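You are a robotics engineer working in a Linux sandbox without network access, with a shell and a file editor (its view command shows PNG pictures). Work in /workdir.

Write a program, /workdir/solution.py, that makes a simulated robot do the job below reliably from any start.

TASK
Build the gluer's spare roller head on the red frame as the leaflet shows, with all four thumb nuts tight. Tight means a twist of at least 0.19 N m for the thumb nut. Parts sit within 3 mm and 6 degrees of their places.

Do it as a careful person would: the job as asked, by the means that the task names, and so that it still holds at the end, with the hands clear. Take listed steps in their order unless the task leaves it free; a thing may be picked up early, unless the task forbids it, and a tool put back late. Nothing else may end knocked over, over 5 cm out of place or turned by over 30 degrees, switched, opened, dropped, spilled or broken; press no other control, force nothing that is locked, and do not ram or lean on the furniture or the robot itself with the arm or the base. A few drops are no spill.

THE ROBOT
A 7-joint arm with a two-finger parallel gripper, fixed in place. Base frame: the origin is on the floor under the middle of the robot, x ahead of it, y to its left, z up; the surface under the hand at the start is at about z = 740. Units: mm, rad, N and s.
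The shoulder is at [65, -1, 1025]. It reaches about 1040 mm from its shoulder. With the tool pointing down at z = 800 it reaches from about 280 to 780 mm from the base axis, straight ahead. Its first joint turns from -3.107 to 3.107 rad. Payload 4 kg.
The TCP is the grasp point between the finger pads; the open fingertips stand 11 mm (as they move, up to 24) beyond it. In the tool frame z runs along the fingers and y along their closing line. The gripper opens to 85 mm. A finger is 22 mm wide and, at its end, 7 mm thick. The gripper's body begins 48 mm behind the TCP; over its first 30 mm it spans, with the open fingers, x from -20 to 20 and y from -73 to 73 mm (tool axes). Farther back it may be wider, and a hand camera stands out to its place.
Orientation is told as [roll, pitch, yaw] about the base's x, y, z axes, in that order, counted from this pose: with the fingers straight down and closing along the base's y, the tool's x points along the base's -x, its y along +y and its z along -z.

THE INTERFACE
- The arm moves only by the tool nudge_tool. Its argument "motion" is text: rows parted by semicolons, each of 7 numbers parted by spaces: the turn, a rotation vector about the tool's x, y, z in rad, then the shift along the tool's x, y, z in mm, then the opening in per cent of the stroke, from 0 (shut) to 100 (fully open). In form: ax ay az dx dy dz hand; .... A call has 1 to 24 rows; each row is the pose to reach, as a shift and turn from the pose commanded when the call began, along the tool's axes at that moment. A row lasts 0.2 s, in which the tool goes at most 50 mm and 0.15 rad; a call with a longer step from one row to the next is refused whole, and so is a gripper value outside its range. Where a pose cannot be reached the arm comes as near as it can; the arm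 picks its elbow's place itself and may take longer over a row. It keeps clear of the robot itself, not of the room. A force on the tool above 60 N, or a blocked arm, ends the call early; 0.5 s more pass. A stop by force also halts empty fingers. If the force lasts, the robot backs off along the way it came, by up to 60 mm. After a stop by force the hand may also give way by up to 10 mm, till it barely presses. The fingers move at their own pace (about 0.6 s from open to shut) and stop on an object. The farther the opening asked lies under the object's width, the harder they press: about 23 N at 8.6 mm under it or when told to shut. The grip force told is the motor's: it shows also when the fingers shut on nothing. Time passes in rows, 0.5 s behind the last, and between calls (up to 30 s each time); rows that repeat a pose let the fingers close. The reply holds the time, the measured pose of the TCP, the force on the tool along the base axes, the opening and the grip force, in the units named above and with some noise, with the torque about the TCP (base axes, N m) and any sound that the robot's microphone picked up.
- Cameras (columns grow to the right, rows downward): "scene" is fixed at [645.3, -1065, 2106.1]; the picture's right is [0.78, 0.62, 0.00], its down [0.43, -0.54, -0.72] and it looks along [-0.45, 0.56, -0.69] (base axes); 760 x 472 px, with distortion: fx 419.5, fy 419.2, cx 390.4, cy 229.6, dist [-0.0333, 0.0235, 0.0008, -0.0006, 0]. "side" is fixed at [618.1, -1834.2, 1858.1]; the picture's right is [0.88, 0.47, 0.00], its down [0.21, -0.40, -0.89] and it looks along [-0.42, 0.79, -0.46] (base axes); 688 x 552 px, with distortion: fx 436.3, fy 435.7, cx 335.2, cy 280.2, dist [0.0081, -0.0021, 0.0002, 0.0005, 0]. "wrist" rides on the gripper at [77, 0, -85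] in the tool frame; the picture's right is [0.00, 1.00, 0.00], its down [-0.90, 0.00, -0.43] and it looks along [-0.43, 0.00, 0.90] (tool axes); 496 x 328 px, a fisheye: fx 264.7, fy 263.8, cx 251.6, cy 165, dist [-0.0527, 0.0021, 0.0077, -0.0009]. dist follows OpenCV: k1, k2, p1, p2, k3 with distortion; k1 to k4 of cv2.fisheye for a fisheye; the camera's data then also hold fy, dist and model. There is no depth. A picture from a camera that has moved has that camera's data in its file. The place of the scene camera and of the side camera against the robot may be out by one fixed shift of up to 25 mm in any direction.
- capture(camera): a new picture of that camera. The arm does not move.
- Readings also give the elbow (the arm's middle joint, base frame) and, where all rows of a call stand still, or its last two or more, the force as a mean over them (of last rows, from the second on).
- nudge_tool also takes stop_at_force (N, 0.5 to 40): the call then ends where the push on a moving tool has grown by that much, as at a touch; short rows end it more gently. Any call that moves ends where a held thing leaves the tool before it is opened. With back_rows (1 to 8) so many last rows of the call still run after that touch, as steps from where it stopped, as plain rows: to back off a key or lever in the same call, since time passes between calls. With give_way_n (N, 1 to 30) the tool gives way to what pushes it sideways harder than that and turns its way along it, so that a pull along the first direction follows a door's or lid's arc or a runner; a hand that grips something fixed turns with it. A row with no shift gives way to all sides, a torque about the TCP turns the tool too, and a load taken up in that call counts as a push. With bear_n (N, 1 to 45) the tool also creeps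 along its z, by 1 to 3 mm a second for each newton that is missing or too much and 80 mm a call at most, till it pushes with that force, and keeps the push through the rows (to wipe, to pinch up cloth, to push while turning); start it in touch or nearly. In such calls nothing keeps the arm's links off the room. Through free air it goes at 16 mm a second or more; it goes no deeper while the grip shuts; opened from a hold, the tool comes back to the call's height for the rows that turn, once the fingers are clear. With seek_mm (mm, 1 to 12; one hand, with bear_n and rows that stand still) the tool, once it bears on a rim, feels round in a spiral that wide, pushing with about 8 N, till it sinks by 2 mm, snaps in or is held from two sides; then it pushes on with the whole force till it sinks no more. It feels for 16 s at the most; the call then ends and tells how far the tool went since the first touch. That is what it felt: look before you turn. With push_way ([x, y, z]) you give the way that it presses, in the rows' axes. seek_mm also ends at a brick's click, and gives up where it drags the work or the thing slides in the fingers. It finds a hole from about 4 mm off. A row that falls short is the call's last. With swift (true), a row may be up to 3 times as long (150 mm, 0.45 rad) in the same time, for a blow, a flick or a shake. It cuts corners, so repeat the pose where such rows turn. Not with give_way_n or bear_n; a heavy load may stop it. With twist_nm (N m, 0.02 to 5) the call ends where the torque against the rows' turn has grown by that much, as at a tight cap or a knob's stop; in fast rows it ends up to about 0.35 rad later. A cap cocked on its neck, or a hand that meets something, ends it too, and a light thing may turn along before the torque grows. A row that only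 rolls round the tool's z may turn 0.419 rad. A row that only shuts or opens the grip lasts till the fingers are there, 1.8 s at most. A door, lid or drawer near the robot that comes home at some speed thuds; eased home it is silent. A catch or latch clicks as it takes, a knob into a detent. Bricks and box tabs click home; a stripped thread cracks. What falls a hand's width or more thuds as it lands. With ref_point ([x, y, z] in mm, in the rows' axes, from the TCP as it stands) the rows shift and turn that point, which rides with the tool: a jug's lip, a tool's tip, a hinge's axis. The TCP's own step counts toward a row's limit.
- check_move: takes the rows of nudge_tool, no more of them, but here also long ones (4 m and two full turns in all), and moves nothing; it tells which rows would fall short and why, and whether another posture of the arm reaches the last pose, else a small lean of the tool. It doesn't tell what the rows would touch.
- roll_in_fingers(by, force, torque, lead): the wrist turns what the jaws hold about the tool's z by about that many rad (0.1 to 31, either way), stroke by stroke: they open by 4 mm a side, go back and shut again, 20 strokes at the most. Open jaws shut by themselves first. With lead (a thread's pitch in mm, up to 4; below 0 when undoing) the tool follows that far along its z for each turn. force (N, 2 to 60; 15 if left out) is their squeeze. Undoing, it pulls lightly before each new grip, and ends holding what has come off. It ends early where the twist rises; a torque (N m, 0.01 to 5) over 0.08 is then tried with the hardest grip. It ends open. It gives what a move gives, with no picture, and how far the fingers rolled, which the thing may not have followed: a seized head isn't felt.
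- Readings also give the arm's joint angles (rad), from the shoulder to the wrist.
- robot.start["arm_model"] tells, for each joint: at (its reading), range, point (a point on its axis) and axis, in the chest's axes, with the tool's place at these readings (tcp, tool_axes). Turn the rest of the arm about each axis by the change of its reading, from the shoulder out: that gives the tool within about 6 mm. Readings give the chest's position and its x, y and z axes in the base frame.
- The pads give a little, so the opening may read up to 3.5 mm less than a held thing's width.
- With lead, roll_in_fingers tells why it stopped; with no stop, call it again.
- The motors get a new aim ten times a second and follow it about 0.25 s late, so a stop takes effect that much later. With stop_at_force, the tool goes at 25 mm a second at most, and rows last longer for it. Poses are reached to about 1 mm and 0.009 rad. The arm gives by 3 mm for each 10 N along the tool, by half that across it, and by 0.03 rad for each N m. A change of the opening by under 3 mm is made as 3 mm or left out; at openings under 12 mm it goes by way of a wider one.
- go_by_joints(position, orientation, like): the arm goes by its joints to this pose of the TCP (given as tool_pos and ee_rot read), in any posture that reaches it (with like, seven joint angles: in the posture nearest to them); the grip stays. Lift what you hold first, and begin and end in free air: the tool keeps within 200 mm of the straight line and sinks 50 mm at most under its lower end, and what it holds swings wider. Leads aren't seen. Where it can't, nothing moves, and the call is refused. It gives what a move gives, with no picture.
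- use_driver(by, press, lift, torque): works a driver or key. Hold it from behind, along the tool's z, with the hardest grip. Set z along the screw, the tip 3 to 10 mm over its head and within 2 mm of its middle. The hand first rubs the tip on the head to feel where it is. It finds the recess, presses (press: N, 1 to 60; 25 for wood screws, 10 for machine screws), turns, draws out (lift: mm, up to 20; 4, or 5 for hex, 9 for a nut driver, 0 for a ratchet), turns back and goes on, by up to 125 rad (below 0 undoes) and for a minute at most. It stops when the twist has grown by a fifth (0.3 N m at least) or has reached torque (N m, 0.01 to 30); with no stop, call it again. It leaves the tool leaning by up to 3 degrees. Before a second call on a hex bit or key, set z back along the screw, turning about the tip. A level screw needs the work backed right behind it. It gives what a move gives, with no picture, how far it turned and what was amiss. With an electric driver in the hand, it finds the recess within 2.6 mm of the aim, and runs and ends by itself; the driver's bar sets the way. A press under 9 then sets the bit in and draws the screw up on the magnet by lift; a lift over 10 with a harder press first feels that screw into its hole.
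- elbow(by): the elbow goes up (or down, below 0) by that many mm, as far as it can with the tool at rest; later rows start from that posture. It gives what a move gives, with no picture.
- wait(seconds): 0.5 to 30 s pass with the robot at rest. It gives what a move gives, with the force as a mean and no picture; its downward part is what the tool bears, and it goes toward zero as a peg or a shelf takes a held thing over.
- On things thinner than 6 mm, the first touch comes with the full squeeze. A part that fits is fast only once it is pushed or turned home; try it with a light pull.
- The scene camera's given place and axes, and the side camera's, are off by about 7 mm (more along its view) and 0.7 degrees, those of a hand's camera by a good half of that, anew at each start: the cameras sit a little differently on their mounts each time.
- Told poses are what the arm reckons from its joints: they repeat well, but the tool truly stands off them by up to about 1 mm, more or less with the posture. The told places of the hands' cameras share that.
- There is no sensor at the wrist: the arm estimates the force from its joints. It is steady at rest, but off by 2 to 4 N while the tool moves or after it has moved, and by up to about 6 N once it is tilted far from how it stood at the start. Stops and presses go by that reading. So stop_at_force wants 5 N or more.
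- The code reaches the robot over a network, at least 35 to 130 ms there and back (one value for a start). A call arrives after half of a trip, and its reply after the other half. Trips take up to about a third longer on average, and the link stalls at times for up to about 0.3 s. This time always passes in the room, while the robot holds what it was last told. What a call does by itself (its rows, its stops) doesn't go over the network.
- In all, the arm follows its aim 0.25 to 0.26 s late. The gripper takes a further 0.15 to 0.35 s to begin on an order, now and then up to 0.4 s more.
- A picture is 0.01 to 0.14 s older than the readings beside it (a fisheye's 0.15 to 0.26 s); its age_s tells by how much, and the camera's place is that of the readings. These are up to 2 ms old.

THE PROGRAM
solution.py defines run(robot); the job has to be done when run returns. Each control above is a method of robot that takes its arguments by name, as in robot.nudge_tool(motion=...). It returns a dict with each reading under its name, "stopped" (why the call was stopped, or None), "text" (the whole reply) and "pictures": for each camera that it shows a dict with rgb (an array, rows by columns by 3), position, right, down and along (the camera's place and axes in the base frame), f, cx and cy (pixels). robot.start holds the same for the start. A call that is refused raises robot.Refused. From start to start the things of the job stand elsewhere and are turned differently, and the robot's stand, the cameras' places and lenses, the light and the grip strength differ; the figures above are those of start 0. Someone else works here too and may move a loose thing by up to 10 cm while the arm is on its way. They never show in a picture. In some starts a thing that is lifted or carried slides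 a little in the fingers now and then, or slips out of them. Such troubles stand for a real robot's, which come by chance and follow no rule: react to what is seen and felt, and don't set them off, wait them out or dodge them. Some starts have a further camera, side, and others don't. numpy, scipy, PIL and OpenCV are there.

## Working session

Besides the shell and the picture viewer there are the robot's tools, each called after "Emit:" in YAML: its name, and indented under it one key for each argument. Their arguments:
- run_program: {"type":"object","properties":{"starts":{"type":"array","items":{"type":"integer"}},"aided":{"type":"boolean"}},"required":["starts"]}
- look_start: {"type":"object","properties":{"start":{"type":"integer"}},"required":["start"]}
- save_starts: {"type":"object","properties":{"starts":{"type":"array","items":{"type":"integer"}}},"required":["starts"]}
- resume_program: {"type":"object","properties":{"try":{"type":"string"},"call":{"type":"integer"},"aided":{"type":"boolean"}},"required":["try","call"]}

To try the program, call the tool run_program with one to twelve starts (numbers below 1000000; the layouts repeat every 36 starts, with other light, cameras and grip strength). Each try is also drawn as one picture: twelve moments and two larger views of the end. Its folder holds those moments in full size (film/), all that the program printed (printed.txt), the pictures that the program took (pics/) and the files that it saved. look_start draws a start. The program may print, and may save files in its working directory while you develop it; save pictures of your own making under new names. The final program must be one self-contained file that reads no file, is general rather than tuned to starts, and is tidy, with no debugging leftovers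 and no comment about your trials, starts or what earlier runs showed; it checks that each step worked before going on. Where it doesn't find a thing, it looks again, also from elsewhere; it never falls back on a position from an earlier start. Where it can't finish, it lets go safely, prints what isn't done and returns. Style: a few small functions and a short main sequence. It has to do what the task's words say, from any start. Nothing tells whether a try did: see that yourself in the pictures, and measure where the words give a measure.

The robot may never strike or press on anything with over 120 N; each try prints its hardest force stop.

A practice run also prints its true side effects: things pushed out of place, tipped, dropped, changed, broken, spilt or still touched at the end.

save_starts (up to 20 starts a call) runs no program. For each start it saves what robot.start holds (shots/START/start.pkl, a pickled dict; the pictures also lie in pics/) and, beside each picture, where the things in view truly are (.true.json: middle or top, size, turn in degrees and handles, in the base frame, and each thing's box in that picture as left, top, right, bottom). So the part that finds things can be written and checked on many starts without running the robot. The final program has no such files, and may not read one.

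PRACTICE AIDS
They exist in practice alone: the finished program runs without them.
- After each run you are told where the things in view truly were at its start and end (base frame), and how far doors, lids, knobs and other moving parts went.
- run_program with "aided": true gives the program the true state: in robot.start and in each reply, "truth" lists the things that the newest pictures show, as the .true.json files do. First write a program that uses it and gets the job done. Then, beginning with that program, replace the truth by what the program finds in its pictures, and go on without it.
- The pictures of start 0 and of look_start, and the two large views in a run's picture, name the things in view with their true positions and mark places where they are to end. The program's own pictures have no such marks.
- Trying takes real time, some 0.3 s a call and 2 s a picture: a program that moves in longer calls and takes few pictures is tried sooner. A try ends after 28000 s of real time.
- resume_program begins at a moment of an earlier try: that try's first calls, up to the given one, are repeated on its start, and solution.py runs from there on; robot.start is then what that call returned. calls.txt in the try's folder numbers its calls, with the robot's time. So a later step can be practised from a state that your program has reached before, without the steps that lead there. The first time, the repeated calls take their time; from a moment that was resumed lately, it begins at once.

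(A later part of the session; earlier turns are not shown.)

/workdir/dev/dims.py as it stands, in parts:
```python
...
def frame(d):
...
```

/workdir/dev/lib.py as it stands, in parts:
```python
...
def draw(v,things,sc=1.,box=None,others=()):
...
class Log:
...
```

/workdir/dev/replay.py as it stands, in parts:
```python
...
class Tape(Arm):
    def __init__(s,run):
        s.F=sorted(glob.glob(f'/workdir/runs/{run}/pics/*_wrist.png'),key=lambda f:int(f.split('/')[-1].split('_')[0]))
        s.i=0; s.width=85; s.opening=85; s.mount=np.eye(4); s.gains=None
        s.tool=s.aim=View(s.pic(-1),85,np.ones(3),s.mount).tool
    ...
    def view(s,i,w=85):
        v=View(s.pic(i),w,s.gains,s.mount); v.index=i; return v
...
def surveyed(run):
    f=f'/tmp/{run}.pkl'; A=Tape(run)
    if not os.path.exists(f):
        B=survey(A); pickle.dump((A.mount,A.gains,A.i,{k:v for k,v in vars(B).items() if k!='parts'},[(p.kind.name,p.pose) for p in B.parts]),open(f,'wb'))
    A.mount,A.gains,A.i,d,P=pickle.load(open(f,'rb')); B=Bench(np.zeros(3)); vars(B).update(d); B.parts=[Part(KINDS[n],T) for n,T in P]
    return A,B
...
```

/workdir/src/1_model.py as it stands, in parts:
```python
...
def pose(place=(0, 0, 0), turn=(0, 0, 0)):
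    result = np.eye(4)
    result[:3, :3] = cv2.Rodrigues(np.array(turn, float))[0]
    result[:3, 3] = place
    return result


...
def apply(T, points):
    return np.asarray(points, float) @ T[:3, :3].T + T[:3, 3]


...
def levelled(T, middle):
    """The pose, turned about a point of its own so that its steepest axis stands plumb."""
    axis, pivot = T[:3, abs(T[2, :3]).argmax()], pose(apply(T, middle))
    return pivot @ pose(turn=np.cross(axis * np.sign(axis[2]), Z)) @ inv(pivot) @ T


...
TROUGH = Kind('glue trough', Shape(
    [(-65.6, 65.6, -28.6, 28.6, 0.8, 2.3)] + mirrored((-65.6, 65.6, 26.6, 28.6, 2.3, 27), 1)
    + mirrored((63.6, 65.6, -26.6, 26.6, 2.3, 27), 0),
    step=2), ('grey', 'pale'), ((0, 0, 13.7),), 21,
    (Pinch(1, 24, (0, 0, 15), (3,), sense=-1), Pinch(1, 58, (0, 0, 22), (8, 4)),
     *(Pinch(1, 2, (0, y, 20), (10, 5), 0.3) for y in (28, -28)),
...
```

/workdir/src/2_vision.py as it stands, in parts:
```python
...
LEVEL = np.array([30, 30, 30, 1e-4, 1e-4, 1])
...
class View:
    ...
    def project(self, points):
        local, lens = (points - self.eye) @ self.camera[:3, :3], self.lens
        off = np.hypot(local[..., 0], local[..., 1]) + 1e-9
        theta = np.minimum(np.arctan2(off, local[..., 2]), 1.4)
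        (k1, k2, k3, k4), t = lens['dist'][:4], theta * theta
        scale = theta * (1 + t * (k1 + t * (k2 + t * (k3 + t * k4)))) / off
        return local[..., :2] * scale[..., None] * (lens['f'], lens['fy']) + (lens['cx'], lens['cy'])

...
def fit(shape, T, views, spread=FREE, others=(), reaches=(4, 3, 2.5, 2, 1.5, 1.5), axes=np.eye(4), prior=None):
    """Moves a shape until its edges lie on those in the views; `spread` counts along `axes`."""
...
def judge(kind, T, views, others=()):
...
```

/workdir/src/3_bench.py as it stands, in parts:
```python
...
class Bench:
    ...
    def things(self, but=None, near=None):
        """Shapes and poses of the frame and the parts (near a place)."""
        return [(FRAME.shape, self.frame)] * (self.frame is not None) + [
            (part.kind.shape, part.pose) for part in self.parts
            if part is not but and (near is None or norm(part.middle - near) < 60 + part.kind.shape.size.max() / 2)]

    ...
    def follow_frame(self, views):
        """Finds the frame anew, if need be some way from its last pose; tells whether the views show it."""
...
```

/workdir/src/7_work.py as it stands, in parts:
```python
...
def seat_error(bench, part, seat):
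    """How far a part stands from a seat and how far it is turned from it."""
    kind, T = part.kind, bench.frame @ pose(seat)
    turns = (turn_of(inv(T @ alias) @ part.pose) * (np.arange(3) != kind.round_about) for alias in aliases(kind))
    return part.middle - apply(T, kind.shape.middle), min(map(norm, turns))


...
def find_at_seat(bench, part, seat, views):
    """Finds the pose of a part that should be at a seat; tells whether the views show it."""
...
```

```bash
cd /workdir && cat src/4_arm.py; cat dev/build.sh dev/final.sh dev/par.sh; ls runs | tr '\n' ' '
```

```text
# ---------------------------------------------------------------- the arm

UPPER_ARM, FOREARM, HAND = 420.8, 314.4, 309.5
LONGEST, SHORTEST = 732, 245  # from the shoulder to the wrist
DOWN = pose(turn=Y * np.pi)
OPEN = 85
SCATTER = np.diag([0.3] * 3 + [0.0025] * 3) ** 2  # of the poses at which the arm rests, about its aim


def posture(tools):
    """For tool poses, with the elbow up: the wrist's distance from the shoulder, its bend and its roll."""
    across, along = tools[..., :3, 1], tools[..., :3, 2]
    wrist = tools[..., :3, 3] - HAND * along - SHOULDER
    length, level = norm(wrist, axis=-1), norm(wrist[..., :2], axis=-1)
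    corner = np.arccos(((length ** 2 + FOREARM ** 2 - UPPER_ARM ** 2) / (2 * length * FOREARM)).clip(-1, 1))
    pitch = (np.arctan2(wrist[..., 2], level) - corner)[..., None]
    outward = wrist * (1, 1, 0) / level[..., None]
    forearm = np.cos(pitch) * outward + np.sin(pitch) * Z
    hinge = np.cross(forearm, along)
    bend = np.arctan2((hinge * np.cross(Z, outward)).sum(-1), (forearm * along).sum(-1))
    return length, bend, np.arctan2((np.cross(hinge, across) * along).sum(-1), -(hinge * across).sum(-1))


def strain(tools, reserve=1):
    """How awkward tool poses are for the arm: infinite where it cannot take them with a reserve for corrections."""
    length, bend, roll = posture(tools)
    lean = np.arccos((-tools[..., 2, 2]).clip(-1, 1))
    spare = np.min([(LONGEST - length) / 3, (length - SHORTEST) / 10, (bend - 0.02) / 0.07, (2.02 - bend) / 0.07,
                    (3.02 - abs(roll)) / 0.1, (1.35 - lean) / 0.1], axis=0)
    cost = lean ** 2 + 0.03 * abs(roll) + (length - 705).clip(0) / 100 + 1.5 * (abs(bend - 1) - 0.7).clip(0)
    return np.where(spare > reserve, cost, np.inf)


def bearings(tool):
    """A tool pose as the wrist's azimuth and radius, the TCP's height, two leans and a twist."""
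    wrist = tool[:3, 3] - HAND * tool[:3, 2] - SHOULDER
    azimuth = np.arctan2(wrist[1], wrist[0])
    tool = pose(turn=-Z * azimuth) @ tool
    axis = np.cross(-Z, tool[:3, 2])
    lean = axis / (norm(axis) + 1e-12) * angle(-Z, tool[:3, 2])
    level, roll = pose(turn=-lean) @ tool, posture(pose(turn=Z * azimuth) @ tool)[2]
    twist = roll + wrap(np.arctan2(level[1, 0], level[0, 0]) - roll)
    return np.array([azimuth, norm(wrist[:2]), tool[2, 3], *lean[:2], twist])


def orientation(azimuth, lean, twist):
    return pose(turn=Z * azimuth) @ pose(turn=(*lean, 0)) @ pose(turn=Z * (twist + np.pi)) @ DOWN


def tool_at(azimuth, radius, height, *turns):
    """The tool pose for such bearings, drawn in as far as the arm's reach requires."""
    tool = orientation(azimuth, turns[:2], turns[2])
    rise = height - HAND * tool[2, 2] - SHOULDER[2]
    radius = min(radius, np.sqrt((LONGEST - 2) ** 2 - rise ** 2))
    return put_at(tool, SHOULDER + (radius * np.cos(azimuth), radius * np.sin(azimuth), rise) + HAND * tool[:3, 2])


def between(a, b, share):
    step = inv(a) @ b
    return a @ pose(step[:3, 3] * share, turn_of(step) * share)


def paced(way, speed):
    """Poses one row apart along way(0..1), starting and ending gently."""
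    steps = [inv(way(t)) @ way(t + 0.1) for t in np.arange(10) / 10]
    rows = 10 * max(max(norm(step[:3, 3]) / speed, norm(turn_of(step)) / 0.13) for step in steps)
    ramp = np.minimum(np.arange(1, np.ceil(rows) + 4), 3)
    pace = np.minimum(ramp, ramp[::-1]) if rows > 1 else np.ones(1)
    return [way(t) for t in np.cumsum(pace) / pace.sum()]


def route(start, goal, relief, body):
    """The poses that lift the body's points clear of the relief, and those that take them across and down."""
    a, b = bearings(start), bearings(goal)
    b[0] = a[0] + wrap(b[0] - a[0])
    up, over = a.copy(), b.copy()
    for _ in range(2):
        level = 20 + max(at[2] - relief.gap(apply(tool_at(*at), body)) for at in np.linspace(up, over, 30))
        up[2], over[2] = max(up[2], level), max(over[2], level)
    rise, cross, sink = (paced(lambda share: tool_at(*(p + share * (q - p))), 40)
                         for p, q in ((a, up), (up, over), (over, b)))
    return rise if up[2] > a[2] else [], cross + sink


class Arm:
    """The robot: `tool` is the measured pose, `aim` the commanded one, from which the rows of a move count."""

    def __init__(self, robot):
        self.robot, self.opening = robot, OPEN
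        self.mount, self.gains = np.eye(4), None
        self.read(robot.start)

    def read(self, reply):
        self.reply, self.width = reply, min(max(reply['gripper_width'], 0), OPEN)
        self.tool = pose(reply['tool_pos'], Rotation.from_euler('xyz', reply['ee_rot']).as_rotvec()) @ DOWN
        self.aim, self.doubt = self.tool, SCATTER
        return reply

    def reckon(self, aim, doubt, step):
        """Carries the aim through a move and refines it by the reading, as a Kalman filter does."""
        miss, back = inv(aim @ step) @ self.tool, inv(step)
        miss, carry = np.r_[miss[:3, 3], turn_of(miss)], np.kron(np.eye(2), back[:3, :3])
        carry[:3, 3:] = np.cross(back[:3, 3], back[:3, :3].T).T
        doubt = carry @ doubt @ carry.T + SCATTER / 100
        weight = inv(doubt + SCATTER)
        if DEBUG: DEBUG('reckon', miss, miss @ weight @ miss, norm((aim @ step - aim)[:2, 3]), np.diag(doubt) ** 0.5)
        if miss @ weight @ miss < 22:
            gain = doubt @ weight * (norm((aim @ step - aim)[:2, 3]) > 5)
            self.aim, self.doubt = aim @ step @ pose(*np.split(gain @ miss, 2)), doubt - gain @ doubt

    def call(self, control, **arguments):
        try:
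            return self.read(getattr(self.robot, control)(**arguments))
        except self.robot.Refused as refusal:
            return {**self.reply, 'stopped': f'refused: {refusal}'}

    def follow(self, tools, **options):
        """Runs through the poses; tells whether it did so without being stopped."""
        for first in range(0, len(tools), 24):
            aim, doubt = self.aim, self.doubt
            steps = inv(aim) @ np.array(tools[first:first + 24])
            rows = (np.r_[turn_of(step), step[:3, 3], self.opening / OPEN * 100] for step in steps)
            motion = '; '.join(' '.join(f'{value:.4f}' for value in row) for row in rows)
            if self.call('nudge_tool', motion=motion, **options)['stopped']:
                return False
            self.reckon(aim, doubt, steps[-1])
        return True

    def glide(self, goal, speed=20, **options):
        """Goes straight to a pose, at `speed` mm a row."""
        start = self.aim
        return self.follow(paced(lambda share: between(start, goal, share), speed), **options)

    def feel(self, goal, speed, force=7):
        """Goes straight to a pose unless something stops it; tells how far it fell short."""
        left = np.inf
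        while not self.glide(goal, speed, stop_at_force=force):
            before, left = left, norm((self.tool - goal)[:3, 3])
            if left < 1.5 or left > before - 2:
                break
            self.glide(between(self.aim, goal, -3 / left))
        return norm((self.tool - goal)[:3, 3])

    def settle(self, goal):
        """Goes to a pose as exactly as it can. The arm leaves out tiny steps, so each try comes in from above."""
        self.glide(goal)
        for _ in range(4):
            if norm((self.tool - goal)[:2, 3]) > 0.35:
                self.follow([pose(Z * 3) @ goal, goal])
        if DEBUG: DEBUG('settled', (self.tool - goal)[:3, 3], np.degrees(turn_of(inv(goal) @ self.tool)), np.diag(self.doubt)[0] ** 0.5)

    def grip(self, opening):
        self.opening = min(opening, OPEN)
        self.follow([self.aim] * 4)

    def unwind(self):
        """Goes up into free air, and there by the joints into the posture that `posture` describes."""
        self.glide(pose(Z * max(1040 - self.aim[2, 3], 0)) @ self.aim)
        azimuth = float(bearings(self.tool)[0])
        goal = tool_at(azimuth, 400, 1075, 0, 0, 0)
        turn = Rotation.from_matrix((goal @ inv(DOWN))[:3, :3]).as_euler('xyz')
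        self.call('go_by_joints', position=goal[:3, 3].tolist(), orientation=turn.tolist(),
                  like=[azimuth, 0.2, 0, 1.5, 0, 1.3, 0])
        if DEBUG: DEBUG('unwound', self.reply['stopped'], self.reply['joint angles'])

    def raise_elbow(self):
        """Far turns of the wrist leave the elbow aside, while `posture` counts on its being up."""
        aside = pose(turn=Z * bearings(self.tool)[0])[:3, 1]
        for _ in range(2):
            if abs((self.reply['elbow'] - SHOULDER) @ aside) > 80:
                self.call('elbow', by=400)
                if DEBUG: DEBUG('elbow', (self.reply['elbow'] - SHOULDER) @ aside, self.reply['stopped'])

    def travel(self, goal, relief, opening=OPEN, load=None):
        """Goes up, across and down to a pose, clear of the relief; `load` is what it carries."""
        body = gripper(round(self.width)).skin[::5]
        body = np.vstack([body, gripper(round(opening)).skin[::5] if load is None else load])
        for _ in range(3):
            self.raise_elbow()
            rise, onward = route(self.aim, goal, relief, body)
            if self.follow(rise):
                self.opening = opening if load is None else self.opening
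                if self.follow(onward) and norm((self.tool - goal)[:3, 3]) < 15:
                    return self.glide(goal)
            if DEBUG: DEBUG('travel', self.reply['text'])
            if 'out of reach' in self.reply['text']:
                self.unwind()
            elif load is not None:
                break
        raise Trouble('the arm did not get where it should')

    def photograph(self):
        self.follow([self.aim])
        picture = self.robot.capture(camera='wrist')['pictures']['wrist']
        if self.gains is None:
            self.gains = white_balance(picture)
        return View(picture, self.width, self.gains, self.mount)


class Relief:
    """The height of the bench and the things on it, each grown sideways by a margin."""

    def __init__(self, bench, margin, but=None):
        self.corner = bench.corner
        heights = cv2.resize(np.float32(bench.ground), (EXTENT, EXTENT), interpolation=cv2.INTER_NEAREST)
        for shape, T in bench.things(but):
            skin = apply(T, shape.skin)
            np.maximum.at(heights, self.cells(skin), np.float32(skin[:, 2]))
        if margin < 0:
            self.heights = cv2.erode(cv2.dilate(heights, disc(1)), disc(1 - margin))
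        else:
            self.heights = cv2.dilate(heights, disc(margin) if margin < 6 else np.ones((2 * margin,) * 2, np.uint8))

    def cells(self, points):
        return tuple((points[:, 1::-1] - self.corner[::-1]).astype(int).clip(0, EXTENT - 1).T)

    def gap(self, points):
        """How far the points stay above it."""
        return (points[:, 2] - self.heights[self.cells(points)]).min()
#!/bin/bash
cd /workdir; cat src/[1-9]*.py dev/harness.py dev/$1.py > solution.py; python -m py_compile solution.py
#!/bin/bash
# the tidy build
cd /workdir; cat src/[1-9]*.py | grep -v 'if DEBUG: ' | grep -v '^DEBUG = None' > ${1:-solution.py}; python -m py_compile ${1:-solution.py}
#!/bin/bash
# par.sh script a b c ... : runs the script on each argument, two at a time
s=$1; shift; printf '%s\n' "$@" | xargs -P2 -I{} sh -c "timeout 280 python $s {} > /tmp/par_{}.txt 2>&1"; for a in "$@"; do cut -c1-250 /tmp/par_$a.txt; done
002_start1 003_start0 004_start2 005_start2 006_start2 007_start0 007_start1 007_start11 007_start12 007_start14 007_start15 007_start16 007_start17 007_start19 007_start3 007_start4 007_start5 008_start19 009_start0 009_start11 009_start12 009_start14 009_start16 009_start17 009_start3 009_start4 010_start1 011_start1 012_start0 013_start0 013_start11 013_start12 013_start14 013_start16 013_start19 013_start3 013_start4 014_start0 015_start0 016_start0 017_start4 018_start0 018_start1 018_start11 018_start12 018_start13 018_start14 018_start15 018_start16 018_start19 018_start3 018_start4 018_start8 019_start0 019_start1 019_start11 019_start12 019_start14 019_start15 019_start16 019_start3 019_start4 019_start8 020_start15 021_start10 021_start13 021_start17 021_start18 021_start19 021_start2 021_start5 021_start6 021_start7 021_start9 022_start5 023_start5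 024_start5 025_start5 026_start5 027_start5 028_start0 028_start10 028_start11 028_start13 028_start14 028_start18 028_start19 028_start2 028_start3 028_start7 029_start7 030_start37 030_start40 030_start41 030_start42 030_start43 030_start44 030_start45 030_start48 030_start51 030_start52 030_start53 030_start55 038_start41 038_start42 038_start51 038_start72 038_start74 038_start75 038_start82 038_start83 038_start85 038_start86 038_start87 038_start90 039_start20 039_start21 039_start22 039_start23 039_start24 039_start25 039_start26 039_start27 039_start28 039_start29 039_start30 039_start31 041_start114 041_start115 041_start29 041_start290 042_start20 042_start24 042_start29 042_start30 042_start31 042_start32 042_start33 042_start34 042_start35 042_start361 042_start364 042_start367 043_start367 044_start368 044_start369 044_start372 044_start376 044_start377 044_start379 044_start381 044_start382 044_start383 044_start385 044_start389 044_start397 
```

```bash
cd /workdir/dev && cat harness.py; cat > t58.py <<'E'
from replay import *
for run in sorted(os.listdir('/workdir/runs')):
    if run[:3] not in ('030','038','039','041','042'): continue
    try: L=Log(run)
    except Exception as e: print(run,'no log'); continue
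    out=[]
    for n in L.notes:
        if n[1]=='built': break
        if n[1] in('lowered','check','ease','TROUBLE'):
            s=str([np.round(x,3) if isinstance(x,(float,np.ndarray)) else x for x in n[2:] if not isinstance(x,tuple)])
            out.append(n[1][:4]+s.replace('array','').replace('np.float64','').replace(' ',''))
    print(run,' '.join(out)[:420])
E
python t58.py
```

```text
# ======== development harness
import resource as _rs, pickle as _pk, time as _tm
_LOG = dict(pics=[], notes=[])
_photo = Arm.photograph
def _photograph(self):
    if len(_LOG['pics']) > 300: raise RuntimeError('development cap on pictures')
    v = _photo(self)
    p = {k: v.lens[k] for k in v.lens if k not in ('rgb',)}
    p['png'] = cv2.imencode('.png', v.lens['rgb'])[1]; p['width'] = self.width; p['time'] = self.reply['time']
    p['tool'] = self.tool.copy(); v.index = len(_LOG['pics']); _LOG['pics'].append(p); _LOG['mount'] = self.mount; _LOG['gains'] = self.gains
    return v
Arm.photograph = _photograph
def note(*a):
    _LOG['notes'].append((len(_LOG['pics']),) + a)
def say(*a):
    with open('log.txt', 'a') as f: print('p%d' % len(_LOG['pics']), *a, file=f)
def _d(A, B, k=None):
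    D = inv(A) @ B; m = k.shape.middle if k else np.zeros(3)
    return np.round(np.r_[apply(D, m) - m, np.degrees(turn_of(D))], 1)
def _desc(h):
    g = h.grasp.tool
    return f"w{h.grasp.pinch.width:.0f} o{h.opening:.0f} lean{np.degrees(angle(h.tool[:3,2],-Z)):.0f} c{h.cost:.1f}"
def DEBUG(tag, *a):
    if tag == 'discover': return
    if tag == 'reckon': return note(tag, a)
    if tag == 'inspect':
        p, m, V = a; note(tag, p.kind.name, p.pose.copy(), [v.index for v in V])
        return say('==', p.kind.name, np.round(p.middle), 'tilt %.0f merit %.2f' % (np.degrees(angle(p.pose[:3, 2], Z)), m), 't', _LOG['pics'][-1]['time'])
    if tag == 'plan':
        p, s, e, final = a
        return say(tag, _desc(s), '>', _desc(e), 'at', np.round(e.pose[:3, 3]), 'tip', np.round(apply(s.grasp.tool, (0, 0, fingertip(s.grasp.pinch.width)))), final)
    if tag == 'ready':
        p, v = a; return note(tag, p.kind.name, p.pose.copy(), [v.index])
    if tag == 'hand':
        p, v, held, st, sl = a; note(tag, p.kind.name, p.pose.copy(), [v.index]); note('held', v.index, held.copy())
        c = apply(held, p.kind.shape.middle)
        def d(s):
            D = inv(v.tool) @ s.pose @ inv(held); return str(np.round(np.r_[apply(D, c) - c, np.degrees(turn_of(D))], 1)) + ' e%.2f' % s.edges
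        return say(tag, d(st), *(['SLID', d(sl)] if p.pose is sl.pose else []))
    if tag == 'frame':
        b, s, V = a; note(tag, 'frame', s.pose.copy(), [v.index for v in V])
        return say(tag, _d(b.frame, s.pose)[[0, 1, 2, 5]], 'e%.2f l%.0f' % (s.edges, s.length))
    if tag == 'found':
        p, s, V = a; note('check', p.kind.name, p.pose.copy(), [v.index for v in V]); _LOG['seen'] = s; return
    if tag == 'check':
        b, p, shift, tilt = a; s = _LOG.pop('seen', None)
        if norm(shift) > 30: return
        return say(tag, 'shift %.1f tilt %.1f' % (norm(shift), np.degrees(tilt)), np.round(shift @ b.frame[:3, :3], 1), 'e%.2f l%.0f' % ((s.edges, s.length) if s else (1, 0)))
    if tag == 'built':
        note('state', state(a[0])); return save()
    if tag in ('state', 'again'):
        note('state', state(a[0])); note('maps', a[0].corner, np.uint8(a[0].ground - 740), a[0].bare, a[0].area, a[0].boards, [v.index for v in a[1]] if len(a) > 1 else None)
        return say(tag, 'missing', [k.name for k in LEAFLET if a[0].missing(k)], _rs.getrusage(0).ru_maxrss // 1024, 'MB', round(_tm.process_time()), 'cpu')
    say(tag, *[np.round(x, 2) if isinstance(x, (float, np.ndarray)) else ' / '.join(l for l in x.split('\n') if not l.startswith(('time', 'ee_rot', 'joint', 'elbow', 'chest'))) if isinstance(x, str) else x for x in a])
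def save():
    _pk.dump(_LOG, open('log.pkl', 'wb'))
def state(bench):
    return bench.frame.copy(), [(p.kind.name, p.pose.copy(), p.seat) for p in bench.parts]
np.set_printoptions(suppress=True, linewidth=200)
_run = run
def run(robot):
    try: _run(robot)
    finally: _LOG.pop('seen', None); save(); say('end', _rs.getrusage(0).ru_maxrss // 1024, 'MB', round(_tm.process_time()), 'cpu')
030_start37 chec['gluetrough',([[-0.66,0.75,-0.05,502.17],
[-0.75,-0.66,0.03,317.38],
[-0.01,0.06,1.,757.54],
[0.,0.,0.,1.]]),[25,26]] chec['gluetrough',([[-0.66,0.75,-0.05,500.28],
[-0.75,-0.65,0.08,315.41],
[0.03,0.09,1.,755.52],
[0.,0.,0.,1.]]),[27,28]] chec['gluetrough',([[-0.66,0.75,-0.03,501.07],
[-0.75,-0.66,0.03,316.41],
[0.,0.04,1.,753.99],
[0.,0.,0.,1.]]),[29,30]] chec['shortbearingblock',([[-0.67,0.74,0.,444.04],
[-0.
030_start40 chec['gluetrough',([[-0.52,0.85,-0.,559.01],
[-0.85,-0.52,0.,464.05],
[0.,0.,1.,753.46],
[0.,0.,0.,1.]]),[25,26]] chec['shortbearingblock',([[-0.53,0.84,-0.,445.9],
[-0.84,-0.53,-0.,324.37],
[-0.,0.,1.,780.17],
[0.,0.,0.,1.]]),[36,37]] chec['shortbearingblock',([[-0.54,0.84,-0.,536.32],
[-0.84,-0.54,-0.,468.3],
[-0.,-0.,1.,779.79],
[0.,0.,0.,1.]]),[43,44]] chec['ribbedglueroller',([[-0.53,0.85,0.,491.48],
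[-0.85,-0.5
030_start41 
030_start42 chec['gluetrough',([[0.82,-0.57,0.03,465.78],
[0.57,0.82,0.04,209.75],
[-0.05,-0.01,1.,756.8],
[0.,0.,0.,1.]]),[25,26]] chec['gluetrough',([[0.82,-0.57,0.,466.45],
[0.57,0.82,0.,210.12],
[-0.,-0.,1.,753.77],
[0.,0.,0.,1.]]),[27,28]] chec['shortbearingblock',([[0.81,-0.58,-0.,535.57],
[0.58,0.81,-0.,259.34],
[0.,-0.,1.,780.43],
[0.,0.,0.,1.]]),[34,35]] chec['shortbearingblock',([[0.82,-0.57,-0.,396.65],
[0.57,0.82,-0.
030_start43 chec['gluetrough',([[-0.81,0.58,-0.04,434.73],
[-0.58,-0.81,-0.,229.59],
[-0.03,0.02,1.,757.03],
[0.,0.,0.,1.]]),[25,26]] chec['gluetrough',([[-0.81,0.59,-0.,433.13],
[-0.59,-0.81,0.,229.15],
[-0.,0.,1.,752.85],
[0.,0.,0.,1.]]),[27,28]] chec['shortbearingblock',([[-0.81,0.59,-0.,364.45],
[-0.59,-0.81,0.,179.54],
[0.,0.,1.,779.74],
[0.,0.,0.,1.]]),[43,44]] chec['shortbearingblock',([[-0.8,0.6,0.,502.23],
[-0.6,-0.8,0.
030_start44 chec['gluetrough',([[-0.9,0.43,-0.06,520.93],
[-0.43,-0.9,0.03,330.23],
[-0.04,0.05,1.,757.87],
[0.,0.,0.,1.]]),[25,26]] chec['gluetrough',([[-0.9,0.44,-0.01,521.05],
[-0.44,-0.9,0.05,330.6],
[0.01,0.05,1.,754.55],
[0.,0.,0.,1.]]),[27,28]] chec['gluetrough',([[-0.9,0.44,-0.01,519.48],
[-0.44,-0.9,0.04,330.21],
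[0.01,0.04,1.,753.42],
[0.,0.,0.,1.]]),[29,30]] chec['gluetrough',([[-0.9,0.44,-0.03,520.05],
[-0.44,-0.9,0.
030_start45 chec['gluetrough',([[-0.59,0.81,-0.05,480.94],
[-0.81,-0.59,-0.02,281.24],
[-0.04,0.03,1.,756.71],
[0.,0.,0.,1.]]),[26,27]] chec['gluetrough',([[-0.59,0.81,-0.,479.8],
[-0.81,-0.59,0.,280.63],
[-0.,0.,1.,753.01],
[0.,0.,0.,1.]]),[28,29]] chec['shortbearingblock',([[-0.58,0.81,-0.,430.96],
[-0.81,-0.58,-0.,211.84],
[-0.,0.,1.,780.81],
[0.,0.,0.,1.]]),[39,40]] chec['shortbearingblock',([[-0.59,0.81,-0.,528.89],
[-0.81,
030_start48 chec['gluetrough',([[0.57,-0.82,0.,565.79],
[0.82,0.57,0.05,390.62],
[-0.04,-0.03,1.,756.78],
[0.,0.,0.,1.]]),[25,26]] chec['gluetrough',([[0.57,-0.82,-0.,565.18],
[0.82,0.57,0.,392.02],
[-0.,-0.,1.,753.51],
[0.,0.,0.,1.]]),[27,28]] chec['shortbearingblock',([[0.59,-0.81,0.,579.57],
[0.81,0.59,0.,432.79],
[-0.,-0.,1.,779.19],
[0.,0.,0.,1.]]),[38,39]] chec['shortbearingblock',([[0.59,-0.81,0.,477.59],
[0.81,0.59,-0.,2
030_start51 chec['gluetrough',([[-0.64,0.76,-0.07,451.18],
[-0.76,-0.65,0.01,387.22],
[-0.04,0.07,1.,757.78],
[0.,0.,0.,1.]]),[25,26]] chec['gluetrough',([[-0.62,0.78,0.06,447.96],
[-0.78,-0.62,-0.06,386.85],
[-0.01,-0.09,1.,755.78],
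[0.,0.,0.,1.]]),[27,28]] chec['gluetrough',([[-0.64,0.77,-0.,450.02],
[-0.77,-0.64,0.,387.06],
[0.,0.,1.,753.72],
[0.,0.,0.,1.]]),[29,30]] chec['shortbearingblock',([[-0.64,0.77,-0.,394.92],
[-0.77,
030_start52 chec['gluetrough',([[0.31,-0.95,-0.08,464.24],
[0.95,0.31,0.03,357.33],
[-0.01,-0.09,1.,756.92],
[0.,0.,0.,1.]]),[25,26]] chec['gluetrough',([[0.31,-0.95,-0.,461.82],
[0.95,0.31,0.,358.4],
[-0.,-0.,1.,753.24],
[0.,0.,0.,1.]]),[27,28]] chec['shortbearingblock',([[0.31,-0.95,-0.,489.26],
[0.95,0.31,-0.,438.46],
[0.,-0.,1.,780.68],
[0.,0.,0.,1.]]),[40,41]] chec['shortbearingblock',([[0.32,-0.95,0.,436.24],
[0.95,0.32,0.
030_start53 chec['gluetrough',([[-0.81,0.59,-0.06,424.51],
[-0.59,-0.81,0.01,429.78],
[-0.04,0.04,1.,757.65],
[0.,0.,0.,1.]]),[25,26]] chec['gluetrough',([[-0.79,0.61,0.08,421.4],
[-0.61,-0.78,-0.11,430.97],
[-0.01,-0.14,0.99,757.67],
[0.,0.,0.,1.]]),[27,28]] chec['gluetrough',([[-0.8,0.6,0.03,421.67],
[-0.6,-0.8,-0.04,429.62],
[-0.,-0.05,1.,754.14],
[0.,0.,0.,1.]]),[29,30]] chec['gluetrough',([[-0.8,0.6,-0.03,423.16],
[-0.6,-0.
030_start55 chec['gluetrough',([[0.69,0.72,-0.08,451.33],
[-0.72,0.69,-0.08,427.22],
[0.,0.11,0.99,756.56],
[0.,0.,0.,1.]]),[25,26]] chec['gluetrough',([[0.7,0.72,-0.,450.07],
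[-0.72,0.7,-0.,426.83],
[-0.,0.,1.,753.84],
[0.,0.,0.,1.]]),[27,28]] chec['shortbearingblock',([[0.69,0.72,0.,510.1],
[-0.72,0.69,0.,365.95],
[0.,-0.,1.,778.72],
[0.,0.,0.,1.]]),[34,35]] chec['shortbearingblock',([[0.7,0.72,0.,391.55],
[-0.72,0.7,-0.,487.6
038_start41 chec['gluetrough',([[-0.7,0.72,-0.,419.63],
[-0.72,-0.7,0.,380.3],
[-0.,0.,1.,753.67],
[0.,0.,0.,1.]]),[25,26]] chec['shortbearingblock',([[-0.7,0.71,-0.,359.81],
[-0.71,-0.7,-0.,319.43],
[-0.,0.,1.,779.12],
[0.,0.,0.,1.]]),[32,33]] chec['shortbearingblock',([[-0.69,0.72,0.,477.68],
[-0.72,-0.69,0.,441.37],
[0.,-0.,1.,779.78],
[0.,0.,0.,1.]]),[39,40]] chec['ribbedglueroller',([[-0.7,0.71,0.,418.84],
[-0.71,-0.7,-0.,3
038_start42 chec['gluetrough',([[0.82,-0.57,0.,468.27],
[0.57,0.82,-0.05,211.13],
[0.03,0.05,1.,758.31],
[0.,0.,0.,1.]]),[25,26]] chec['gluetrough',([[0.81,-0.58,0.04,465.53],
[0.58,0.81,-0.03,210.09],
[-0.01,0.05,1.,756.25],
[0.,0.,0.,1.]]),[27,28]] chec['gluetrough',([[0.82,-0.57,0.04,466.19],
[0.57,0.82,-0.04,211.06],
[-0.01,0.05,1.,755.79],
[0.,0.,0.,1.]]),[29,30]] chec['gluetrough',([[0.82,-0.57,0.07,465.5],
[0.57,0.81,-0.1
038_start51 chec['gluetrough',([[-0.64,0.77,-0.,449.58],
[-0.77,-0.64,0.,387.24],
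[0.,0.,1.,753.79],
[0.,0.,0.,1.]]),[25,26]] chec['shortbearingblock',([[-0.65,0.76,-0.,394.78],
[-0.76,-0.65,-0.,321.27],
[-0.,0.,1.,780.25],
[0.,0.,0.,1.]]),[32,33]] chec['shortbearingblock',([[-0.64,0.77,0.,502.7],
[-0.77,-0.64,0.,452.27],
[0.,-0.,1.,779.42],
[0.,0.,0.,1.]]),[39,40]] chec['ribbedglueroller',([[-0.64,0.77,-0.,450.1],
[-0.77,-0.64,
038_start72 chec['gluetrough',([[0.7,0.71,-0.04,481.76],
[-0.71,0.71,0.03,291.08],
[0.05,0.01,1.,756.88],
[0.,0.,0.,1.]]),[25,26]] chec['gluetrough',([[0.71,0.71,-0.,479.85],
[-0.71,0.71,-0.,291.98],
[-0.,0.,1.,753.81],
[0.,0.,0.,1.]]),[27,28]] chec['shortbearingblock',([[0.71,0.7,0.,541.],
[-0.7,0.71,-0.,231.73],
[-0.,-0.,1.,780.22],
[0.,0.,0.,1.]]),[34,35]] chec['shortbearingblock',([[0.7,0.71,0.,420.95],
[-0.71,0.7,0.,352.5],
038_start74 chec['gluetrough',([[-0.07,-1.,-0.01,462.19],
[1.,-0.07,0.05,-19.84],
[-0.05,-0.01,1.,756.8],
[0.,0.,0.,1.]]),[29,30]] chec['gluetrough',([[-0.07,-1.,-0.,461.65],
[1.,-0.07,-0.,-18.09],
[0.,-0.,1.,754.27],
[0.,0.,0.,1.]]),[31,32]] chec['shortbearingblock',([[-0.08,-1.,0.,455.9],
[1.,-0.08,-0.,65.93],
[0.,-0.,1.,780.63],
[0.,0.,0.,1.]]),[38,39]] chec['shortbearingblock',([[-0.08,-1.,0.,467.85],
[1.,-0.08,-0.,-103.65],
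038_start75 chec['gluetrough',([[0.71,-0.7,-0.,414.28],
[0.7,0.71,0.,462.72],
[-0.,-0.,1.,753.24],
[0.,0.,0.,1.]]),[25,26]] chec['shortbearingblock',([[0.71,-0.71,0.,473.88],
[0.71,0.71,-0.,523.73],
[0.,0.,1.,779.77],
[0.,0.,0.,1.]]),[32,33]] chec['shortbearingblock',([[-0.71,0.7,0.,354.24],
[-0.7,-0.71,-0.,404.62],
[0.,-0.,1.,780.25],
[0.,0.,0.,1.]]),[39,40]] chec['ribbedglueroller',([[0.71,-0.7,-0.,414.26],
[0.7,0.71,-0.,463.7
038_start82 chec['gluetrough',([[0.64,-0.77,-0.04,400.67],
[0.77,0.64,-0.02,420.05],
[0.04,-0.02,1.,756.92],
[0.,0.,0.,1.]]),[25,26]] chec['gluetrough',([[0.64,-0.77,-0.,399.37],
[0.77,0.64,0.,419.04],
[0.,-0.,1.,754.2],
[0.,0.,0.,1.]]),[27,28]] chec['shortbearingblock',([[0.64,-0.77,0.,453.87],
[0.77,0.64,0.,484.43],
[-0.,-0.,1.,779.16],
[0.,0.,0.,1.]]),[34,35]] chec['shortbearingblock',([[0.65,-0.76,0.,345.17],
[0.76,0.65,0.,3
038_start83 chec['gluetrough',([[0.59,0.8,-0.1,511.78],
[-0.81,0.58,-0.08,331.49],
[-0.01,0.13,0.99,756.42],
[0.,0.,0.,1.]]),[25,26]] chec['gluetrough',([[0.59,0.81,-0.,507.59],
[-0.81,0.59,-0.,328.63],
[-0.,0.,1.,753.97],
[0.,0.,0.,1.]]),[27,28]] chec['shortbearingblock',([[0.59,0.8,0.,558.12],
[-0.8,0.59,-0.,260.9],
[-0.,-0.,1.,779.68],
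[0.,0.,0.,1.]]),[34,35]] chec['shortbearingblock',([[0.59,0.81,0.,457.34],
[-0.81,0.59,0.,3
038_start85 chec['gluetrough',([[0.74,-0.68,-0.04,376.33],
[0.68,0.73,0.05,360.95],
[-0.,-0.06,1.,756.37],
[0.,0.,0.,1.]]),[25,26]] chec['gluetrough',([[0.74,-0.67,-0.07,377.1],
[0.68,0.73,0.08,360.06],
[-0.,-0.11,0.99,756.56],
[0.,0.,0.,1.]]),[27,28]] chec['gluetrough',([[0.74,-0.68,0.,375.5],
[0.68,0.74,-0.,361.11],
[-0.,0.,1.,753.52],
[0.,0.,0.,1.]]),[29,30]] chec['shortbearingblock',([[-0.73,0.68,0.,438.77],
[-0.68,-0.73,0.,
038_start86 chec['gluetrough',([[0.6,-0.8,-0.,472.02],
[0.8,0.6,0.,266.41],
[-0.,-0.,1.,753.82],
[0.,0.,0.,1.]]),[25,26]] chec['shortbearingblock',([[0.6,-0.8,-0.,523.26],
[0.8,0.6,-0.,334.41],
[0.,-0.,1.,779.9],
[0.,0.,0.,1.]]),[36,37]] chec['shortbearingblock',([[0.6,-0.8,-0.,421.],
[0.8,0.6,-0.,198.94],
[0.,-0.,1.,780.45],
[0.,0.,0.,1.]]),[43,44]] chec['ribbedglueroller',([[0.6,-0.8,0.,471.75],
[0.8,0.6,0.,266.],
[-0.,-0.,1.,
038_start87 chec['gluetrough',([[-0.64,0.77,-0.,451.17],
[-0.77,-0.64,0.,386.56],
[-0.,0.,1.,753.85],
[0.,0.,0.,1.]]),[25,26]] chec['shortbearingblock',([[-0.64,0.77,-0.,396.39],
[-0.77,-0.64,-0.,322.14],
[-0.,0.,1.,780.35],
[0.,0.,0.,1.]]),[32,33]] chec['shortbearingblock',([[-0.64,0.77,0.,504.79],
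[-0.77,-0.64,0.,453.11],
[0.,0.,1.,779.66],
[0.,0.,0.,1.]]),[39,40]] chec['ribbedglueroller',([[-0.64,0.77,0.,451.76],
[-0.77,-0.64
038_start90 chec['gluetrough',([[-0.67,-0.74,0.08,458.63],
[0.74,-0.67,0.07,293.14],
[-0.,0.11,0.99,756.73],
[0.,0.,0.,1.]]),[25,26]] chec['gluetrough',([[0.68,0.74,-0.,460.31],
[-0.74,0.68,-0.,295.26],
[-0.,0.,1.,754.08],
[0.,0.,0.,1.]]),[27,28]] chec['shortbearingblock',([[0.68,0.74,0.,516.93],
[-0.74,0.68,-0.,232.33],
[-0.,0.,1.,780.93],
[0.,0.,0.,1.]]),[34,35]] chec['shortbearingblock',([[0.67,0.74,0.,403.18],
[-0.74,0.67,0.
039_start20 no log
039_start21 no log
039_start22 no log
039_start23 no log
039_start24 no log
039_start25 no log
039_start26 no log
039_start27 no log
039_start28 no log
039_start29 no log
039_start30 no log
039_start31 no log
041_start114 no log
041_start115 no log
041_start29 no log
041_start290 no log
042_start20 chec['gluetrough',([[0.66,0.75,0.05,576.52],
[-0.75,0.66,-0.02,394.14],
[-0.04,-0.03,1.,758.21],
[0.,0.,0.,1.]]),[32,33]] chec['gluetrough',([[0.65,0.76,0.,578.],
[-0.76,0.65,0.,394.43],
[-0.,-0.,1.,753.45],
[0.,0.,0.,1.]]),[34,35]] chec['shortbearingblock',([[0.54,0.84,0.,592.92],
[-0.84,0.54,-0.,290.34],
[-0.,-0.,1.,780.34],
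[0.,0.,0.,1.]]),[49,50]] chec['shortbearingblock',([[-0.54,-0.84,0.,501.72],
[0.84,-0.54,0.
042_start24 chec['gluetrough',([[-0.74,0.67,-0.08,406.27],
[-0.67,-0.74,0.05,446.6],
[-0.03,0.09,0.99,758.45],
[0.,0.,0.,1.]]),[31,32]] chec['gluetrough',([[-0.74,0.67,-0.07,404.35],
[-0.67,-0.73,0.09,446.51],
[0.01,0.12,0.99,756.7],
[0.,0.,0.,1.]]),[33,34]] chec['gluetrough',([[-0.74,0.67,-0.,404.51],
[-0.67,-0.74,0.,448.88],
[0.,0.,1.,753.81],
[0.,0.,0.,1.]]),[35,36]] chec['shortbearingblock',([[-0.74,0.67,-0.,341.26],
[-0.67,
042_start29 no log
042_start30 chec['gluetrough',([[-0.65,-0.76,-0.04,463.35],
[0.76,-0.65,0.02,419.13],
[-0.05,-0.02,1.,756.97],
[0.,0.,0.,1.]]),[25,26]] chec['gluetrough',([[-0.65,-0.76,-0.,461.79],
[0.76,-0.65,-0.,420.51],
[-0.,-0.,1.,753.63],
[0.,0.,0.,1.]]),[27,28]] chec['shortbearingblock',([[-0.64,-0.77,0.,407.54],
[0.77,-0.64,-0.,485.25],
[0.,0.,1.,779.53],
[0.,0.,0.,1.]]),[34,35]] chec['shortbearingblock',([[-0.64,-0.77,0.,517.58],
[0.77,
042_start31 chec['gluetrough',([[0.79,0.62,-0.,466.53],
[-0.62,0.79,-0.,444.55],
[0.,0.,1.,754.21],
[0.,0.,0.,1.]]),[25,26]] chec['shortbearingblock',([[0.79,0.62,0.,534.15],
[-0.62,0.79,-0.,392.31],
[-0.,-0.,1.,780.54],
[0.,0.,0.,1.]]),[32,33]] chec['shortbearingblock',([[0.79,0.61,0.,399.66],
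[-0.61,0.79,-0.,496.86],
[-0.,-0.,1.,779.98],
[0.,0.,0.,1.]]),[39,40]] chec['ribbedglueroller',([[0.79,0.61,-0.,467.24],
[-0.61,0.79,0.,
042_start32 chec['gluetrough',([[0.73,0.68,-0.08,546.19],
[-0.69,0.72,-0.08,359.96],
[-0.,0.11,0.99,757.13],
[0.,0.,0.,1.]]),[25,26]] chec['gluetrough',([[0.73,0.68,-0.,544.43],
[-0.68,0.73,-0.,358.67],
[0.,0.,1.,754.2],
[0.,0.,0.,1.]]),[27,28]] chec['shortbearingblock',([[0.74,0.67,0.,607.04],
[-0.67,0.74,-0.,302.],
[-0.,0.,1.,780.51],
[0.,0.,0.,1.]]),[34,35]] chec['shortbearingblock',([[0.73,0.68,0.,482.27],
[-0.68,0.73,-0.,41
042_start33 chec['gluetrough',([[0.84,-0.54,-0.09,558.42],
[0.54,0.84,0.08,418.45],
[0.03,-0.11,0.99,758.93],
[0.,0.,0.,1.]]),[25,26]] chec['gluetrough',([[0.84,-0.54,-0.,556.43],
[0.54,0.84,0.,419.65],
[0.,-0.,1.,753.13],
[0.,0.,0.,1.]]),[27,28]] chec['shortbearingblock',([[0.83,-0.56,-0.,583.62],
[0.56,0.83,-0.,430.44],
[0.,0.,1.,780.09],
[0.,0.,0.,1.]]),[38,39]] chec['shortbearingblock',([[0.83,-0.56,0.,442.48],
[0.56,0.83,0.
042_start34 chec['gluetrough',([[-0.84,0.54,-0.06,428.38],
[-0.54,-0.83,0.1,227.63],
[0.01,0.12,0.99,756.9],
[0.,0.,0.,1.]]),[25,26]] chec['gluetrough',([[-0.84,0.54,-0.,426.16],
[-0.54,-0.84,0.,230.73],
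[0.,0.,1.,753.35],
[0.,0.,0.,1.]]),[27,28]] chec['shortbearingblock',([[-0.84,0.54,-0.,355.32],
[-0.54,-0.84,-0.,184.62],
[-0.,0.,1.,779.77],
[0.,0.,0.,1.]]),[34,35]] chec['shortbearingblock',([[-0.84,0.55,-0.,497.93],
[-0.55,-0
042_start35 chec['gluetrough',([[0.58,0.81,-0.04,472.1],
[-0.81,0.58,0.03,369.49],
[0.05,0.01,1.,756.73],
[0.,0.,0.,1.]]),[25,26]] chec['gluetrough',([[0.58,0.82,-0.,469.94],
[-0.82,0.58,-0.,371.24],
[-0.,0.,1.,753.61],
[0.,0.,0.,1.]]),[27,28]] chec['shortbearingblock',([[0.57,0.82,0.,519.65],
[-0.82,0.57,-0.,301.12],
[-0.,0.,1.,779.67],
[0.,0.,0.,1.]]),[34,35]] chec['shortbearingblock',([[0.58,0.82,0.,421.38],
[-0.82,0.58,-0.,4
042_start361 chec['gluetrough',([[-0.66,0.75,-0.,501.31],
[-0.75,-0.66,0.,317.16],
[-0.,0.,1.,753.83],
[0.,0.,0.,1.]]),[38,39]] chec['shortbearingblock',([[-0.67,0.75,-0.,444.32],
[-0.75,-0.67,-0.,254.42],
[-0.,0.,1.,779.47],
[0.,0.,0.,1.]]),[45,46]] chec['shortbearingblock',([[-0.66,0.75,-0.,557.53],
[-0.75,-0.66,-0.,379.48],
[-0.,0.,1.,779.21],
[0.,0.,0.,1.]]),[52,53]] chec['ribbedglueroller',([[-0.67,0.74,-0.,500.54],
[-0.74,-
042_start364 chec['gluetrough',([[0.52,-0.85,-0.04,560.32],
[0.85,0.52,-0.02,467.68],
[0.04,-0.03,1.,756.41],
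[0.,0.,0.,1.]]),[25,26]] chec['gluetrough',([[-0.53,0.85,-0.,558.33],
[-0.85,-0.53,0.,465.78],
[0.,0.,1.,753.03],
[0.,0.,0.,1.]]),[27,28]] chec['shortbearingblock',([[-0.58,0.82,0.,437.66],
[-0.82,-0.58,-0.,341.],
[0.,-0.,1.,779.81],
[0.,0.,0.,1.]]),[38,39]] chec['shortbearingblock',([[-0.56,0.83,0.,533.75],
[-0.83,-0.56,
042_start367 chec['gluetrough',([[-0.81,0.58,0.,431.45],
[-0.58,-0.81,0.,230.7],
[0.,0.,1.,753.54],
[0.,0.,0.,1.]]),[25,26]] chec['shortbearingblock',([[-0.81,0.59,0.,363.31],
[-0.59,-0.81,0.,180.75],
[0.,0.,1.,779.76],
[0.,0.,0.,1.]]),[32,33]] chec['shortbearingblock',([[-0.81,0.58,-0.,500.83],
[-0.58,-0.81,-0.,280.62],
[-0.,0.,1.,779.8],
[0.,0.,0.,1.]]),[39,40]] chec['ribbedglueroller',([[-0.81,0.59,0.,432.43],
[-0.59,-0.81,-0.
```

```bash
cd /workdir/dev && cat > t59.py <<'E'
from replay import *
A,B=surveyed('044_start368')
p=[p for p in B.parts if p.kind is TROUGH][0]; seat=TROUGH.seats[0]
V=[A.view(i) for i in (25,26,32,33,39,40)]
p.pose=B.frame@pose(seat); B.follow_frame(V); find_at_seat(B,p,seat,V); T6=p.pose.copy(); others=B.things(p)
V2=V[:2]; p.pose=B.frame@pose(seat); find_at_seat(B,p,seat,V2); T2=p.pose.copy()
T=B.frame@pose(seat)
TL=fit(TROUGH.shape, levelled(T2,TROUGH.shape.middle), V2, LEVEL, others)
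for name,P in (('6',T6),('2',T2),('level',TL),('seat',T)):
    p.pose=P
    print(name,seat_error(B,p,seat),['%.2f'%judge(TROUGH,P,[v],others).edges for v in V])
for v in V: print(apply(inv(B.frame),v.eye).round())
ims=[[draw(v,[(TROUGH.shape,P)],2.2,95,others) for P in (T6,T2)]+[draw(v,[(TROUGH.shape,T6)],2.2,95,[(TROUGH.shape,pose(Z*20)@T6)])*0+cv2.resize(np.ascontiguousarray(v.lens['rgb'][:,:,::-1])[(lambda c:(slice(c[1],c[1]+190),slice(c[0],c[0]+190)))(np.clip(v.project(apply(T6,TROUGH.shape.middle))-95,0,[306,138]).astype(int))],None,fx=2.2,fy=2.2,interpolation=cv2.INTER_CUBIC)] for v in (V[0],V[1],V[3])]
cv2.imwrite('../pics/a.png',np.vstack([np.hstack(r) for r in ims]))
E
python t59.py
```

```text
6 (array([0.22, 0.41, 3.01]), np.float64(0.13333684745373942)) ['0.66', '0.75', '0.71', '0.70', '0.79', '0.60']
2 (array([ 0.85, -0.59,  1.52]), np.float64(0.0011665975434517924)) ['0.60', '0.59', '0.36', '0.52', '0.38', '0.31']
level (array([ 0.89, -0.57,  1.49]), np.float64(0.0012326801176244981)) ['0.60', '0.59', '0.36', '0.52', '0.39', '0.31']
seat (array([0., 0., 0.]), np.float64(4.8235109724386626e-17)) ['0.32', '0.33', '0.27', '0.49', '0.32', '0.29']
[-71. -17. 222.]
[103.  -2. 207.]
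[126. -59. 246.]
[ 14.  37. 242.]
[-48. -60. 246.]
[-118.   64.  246.]
```

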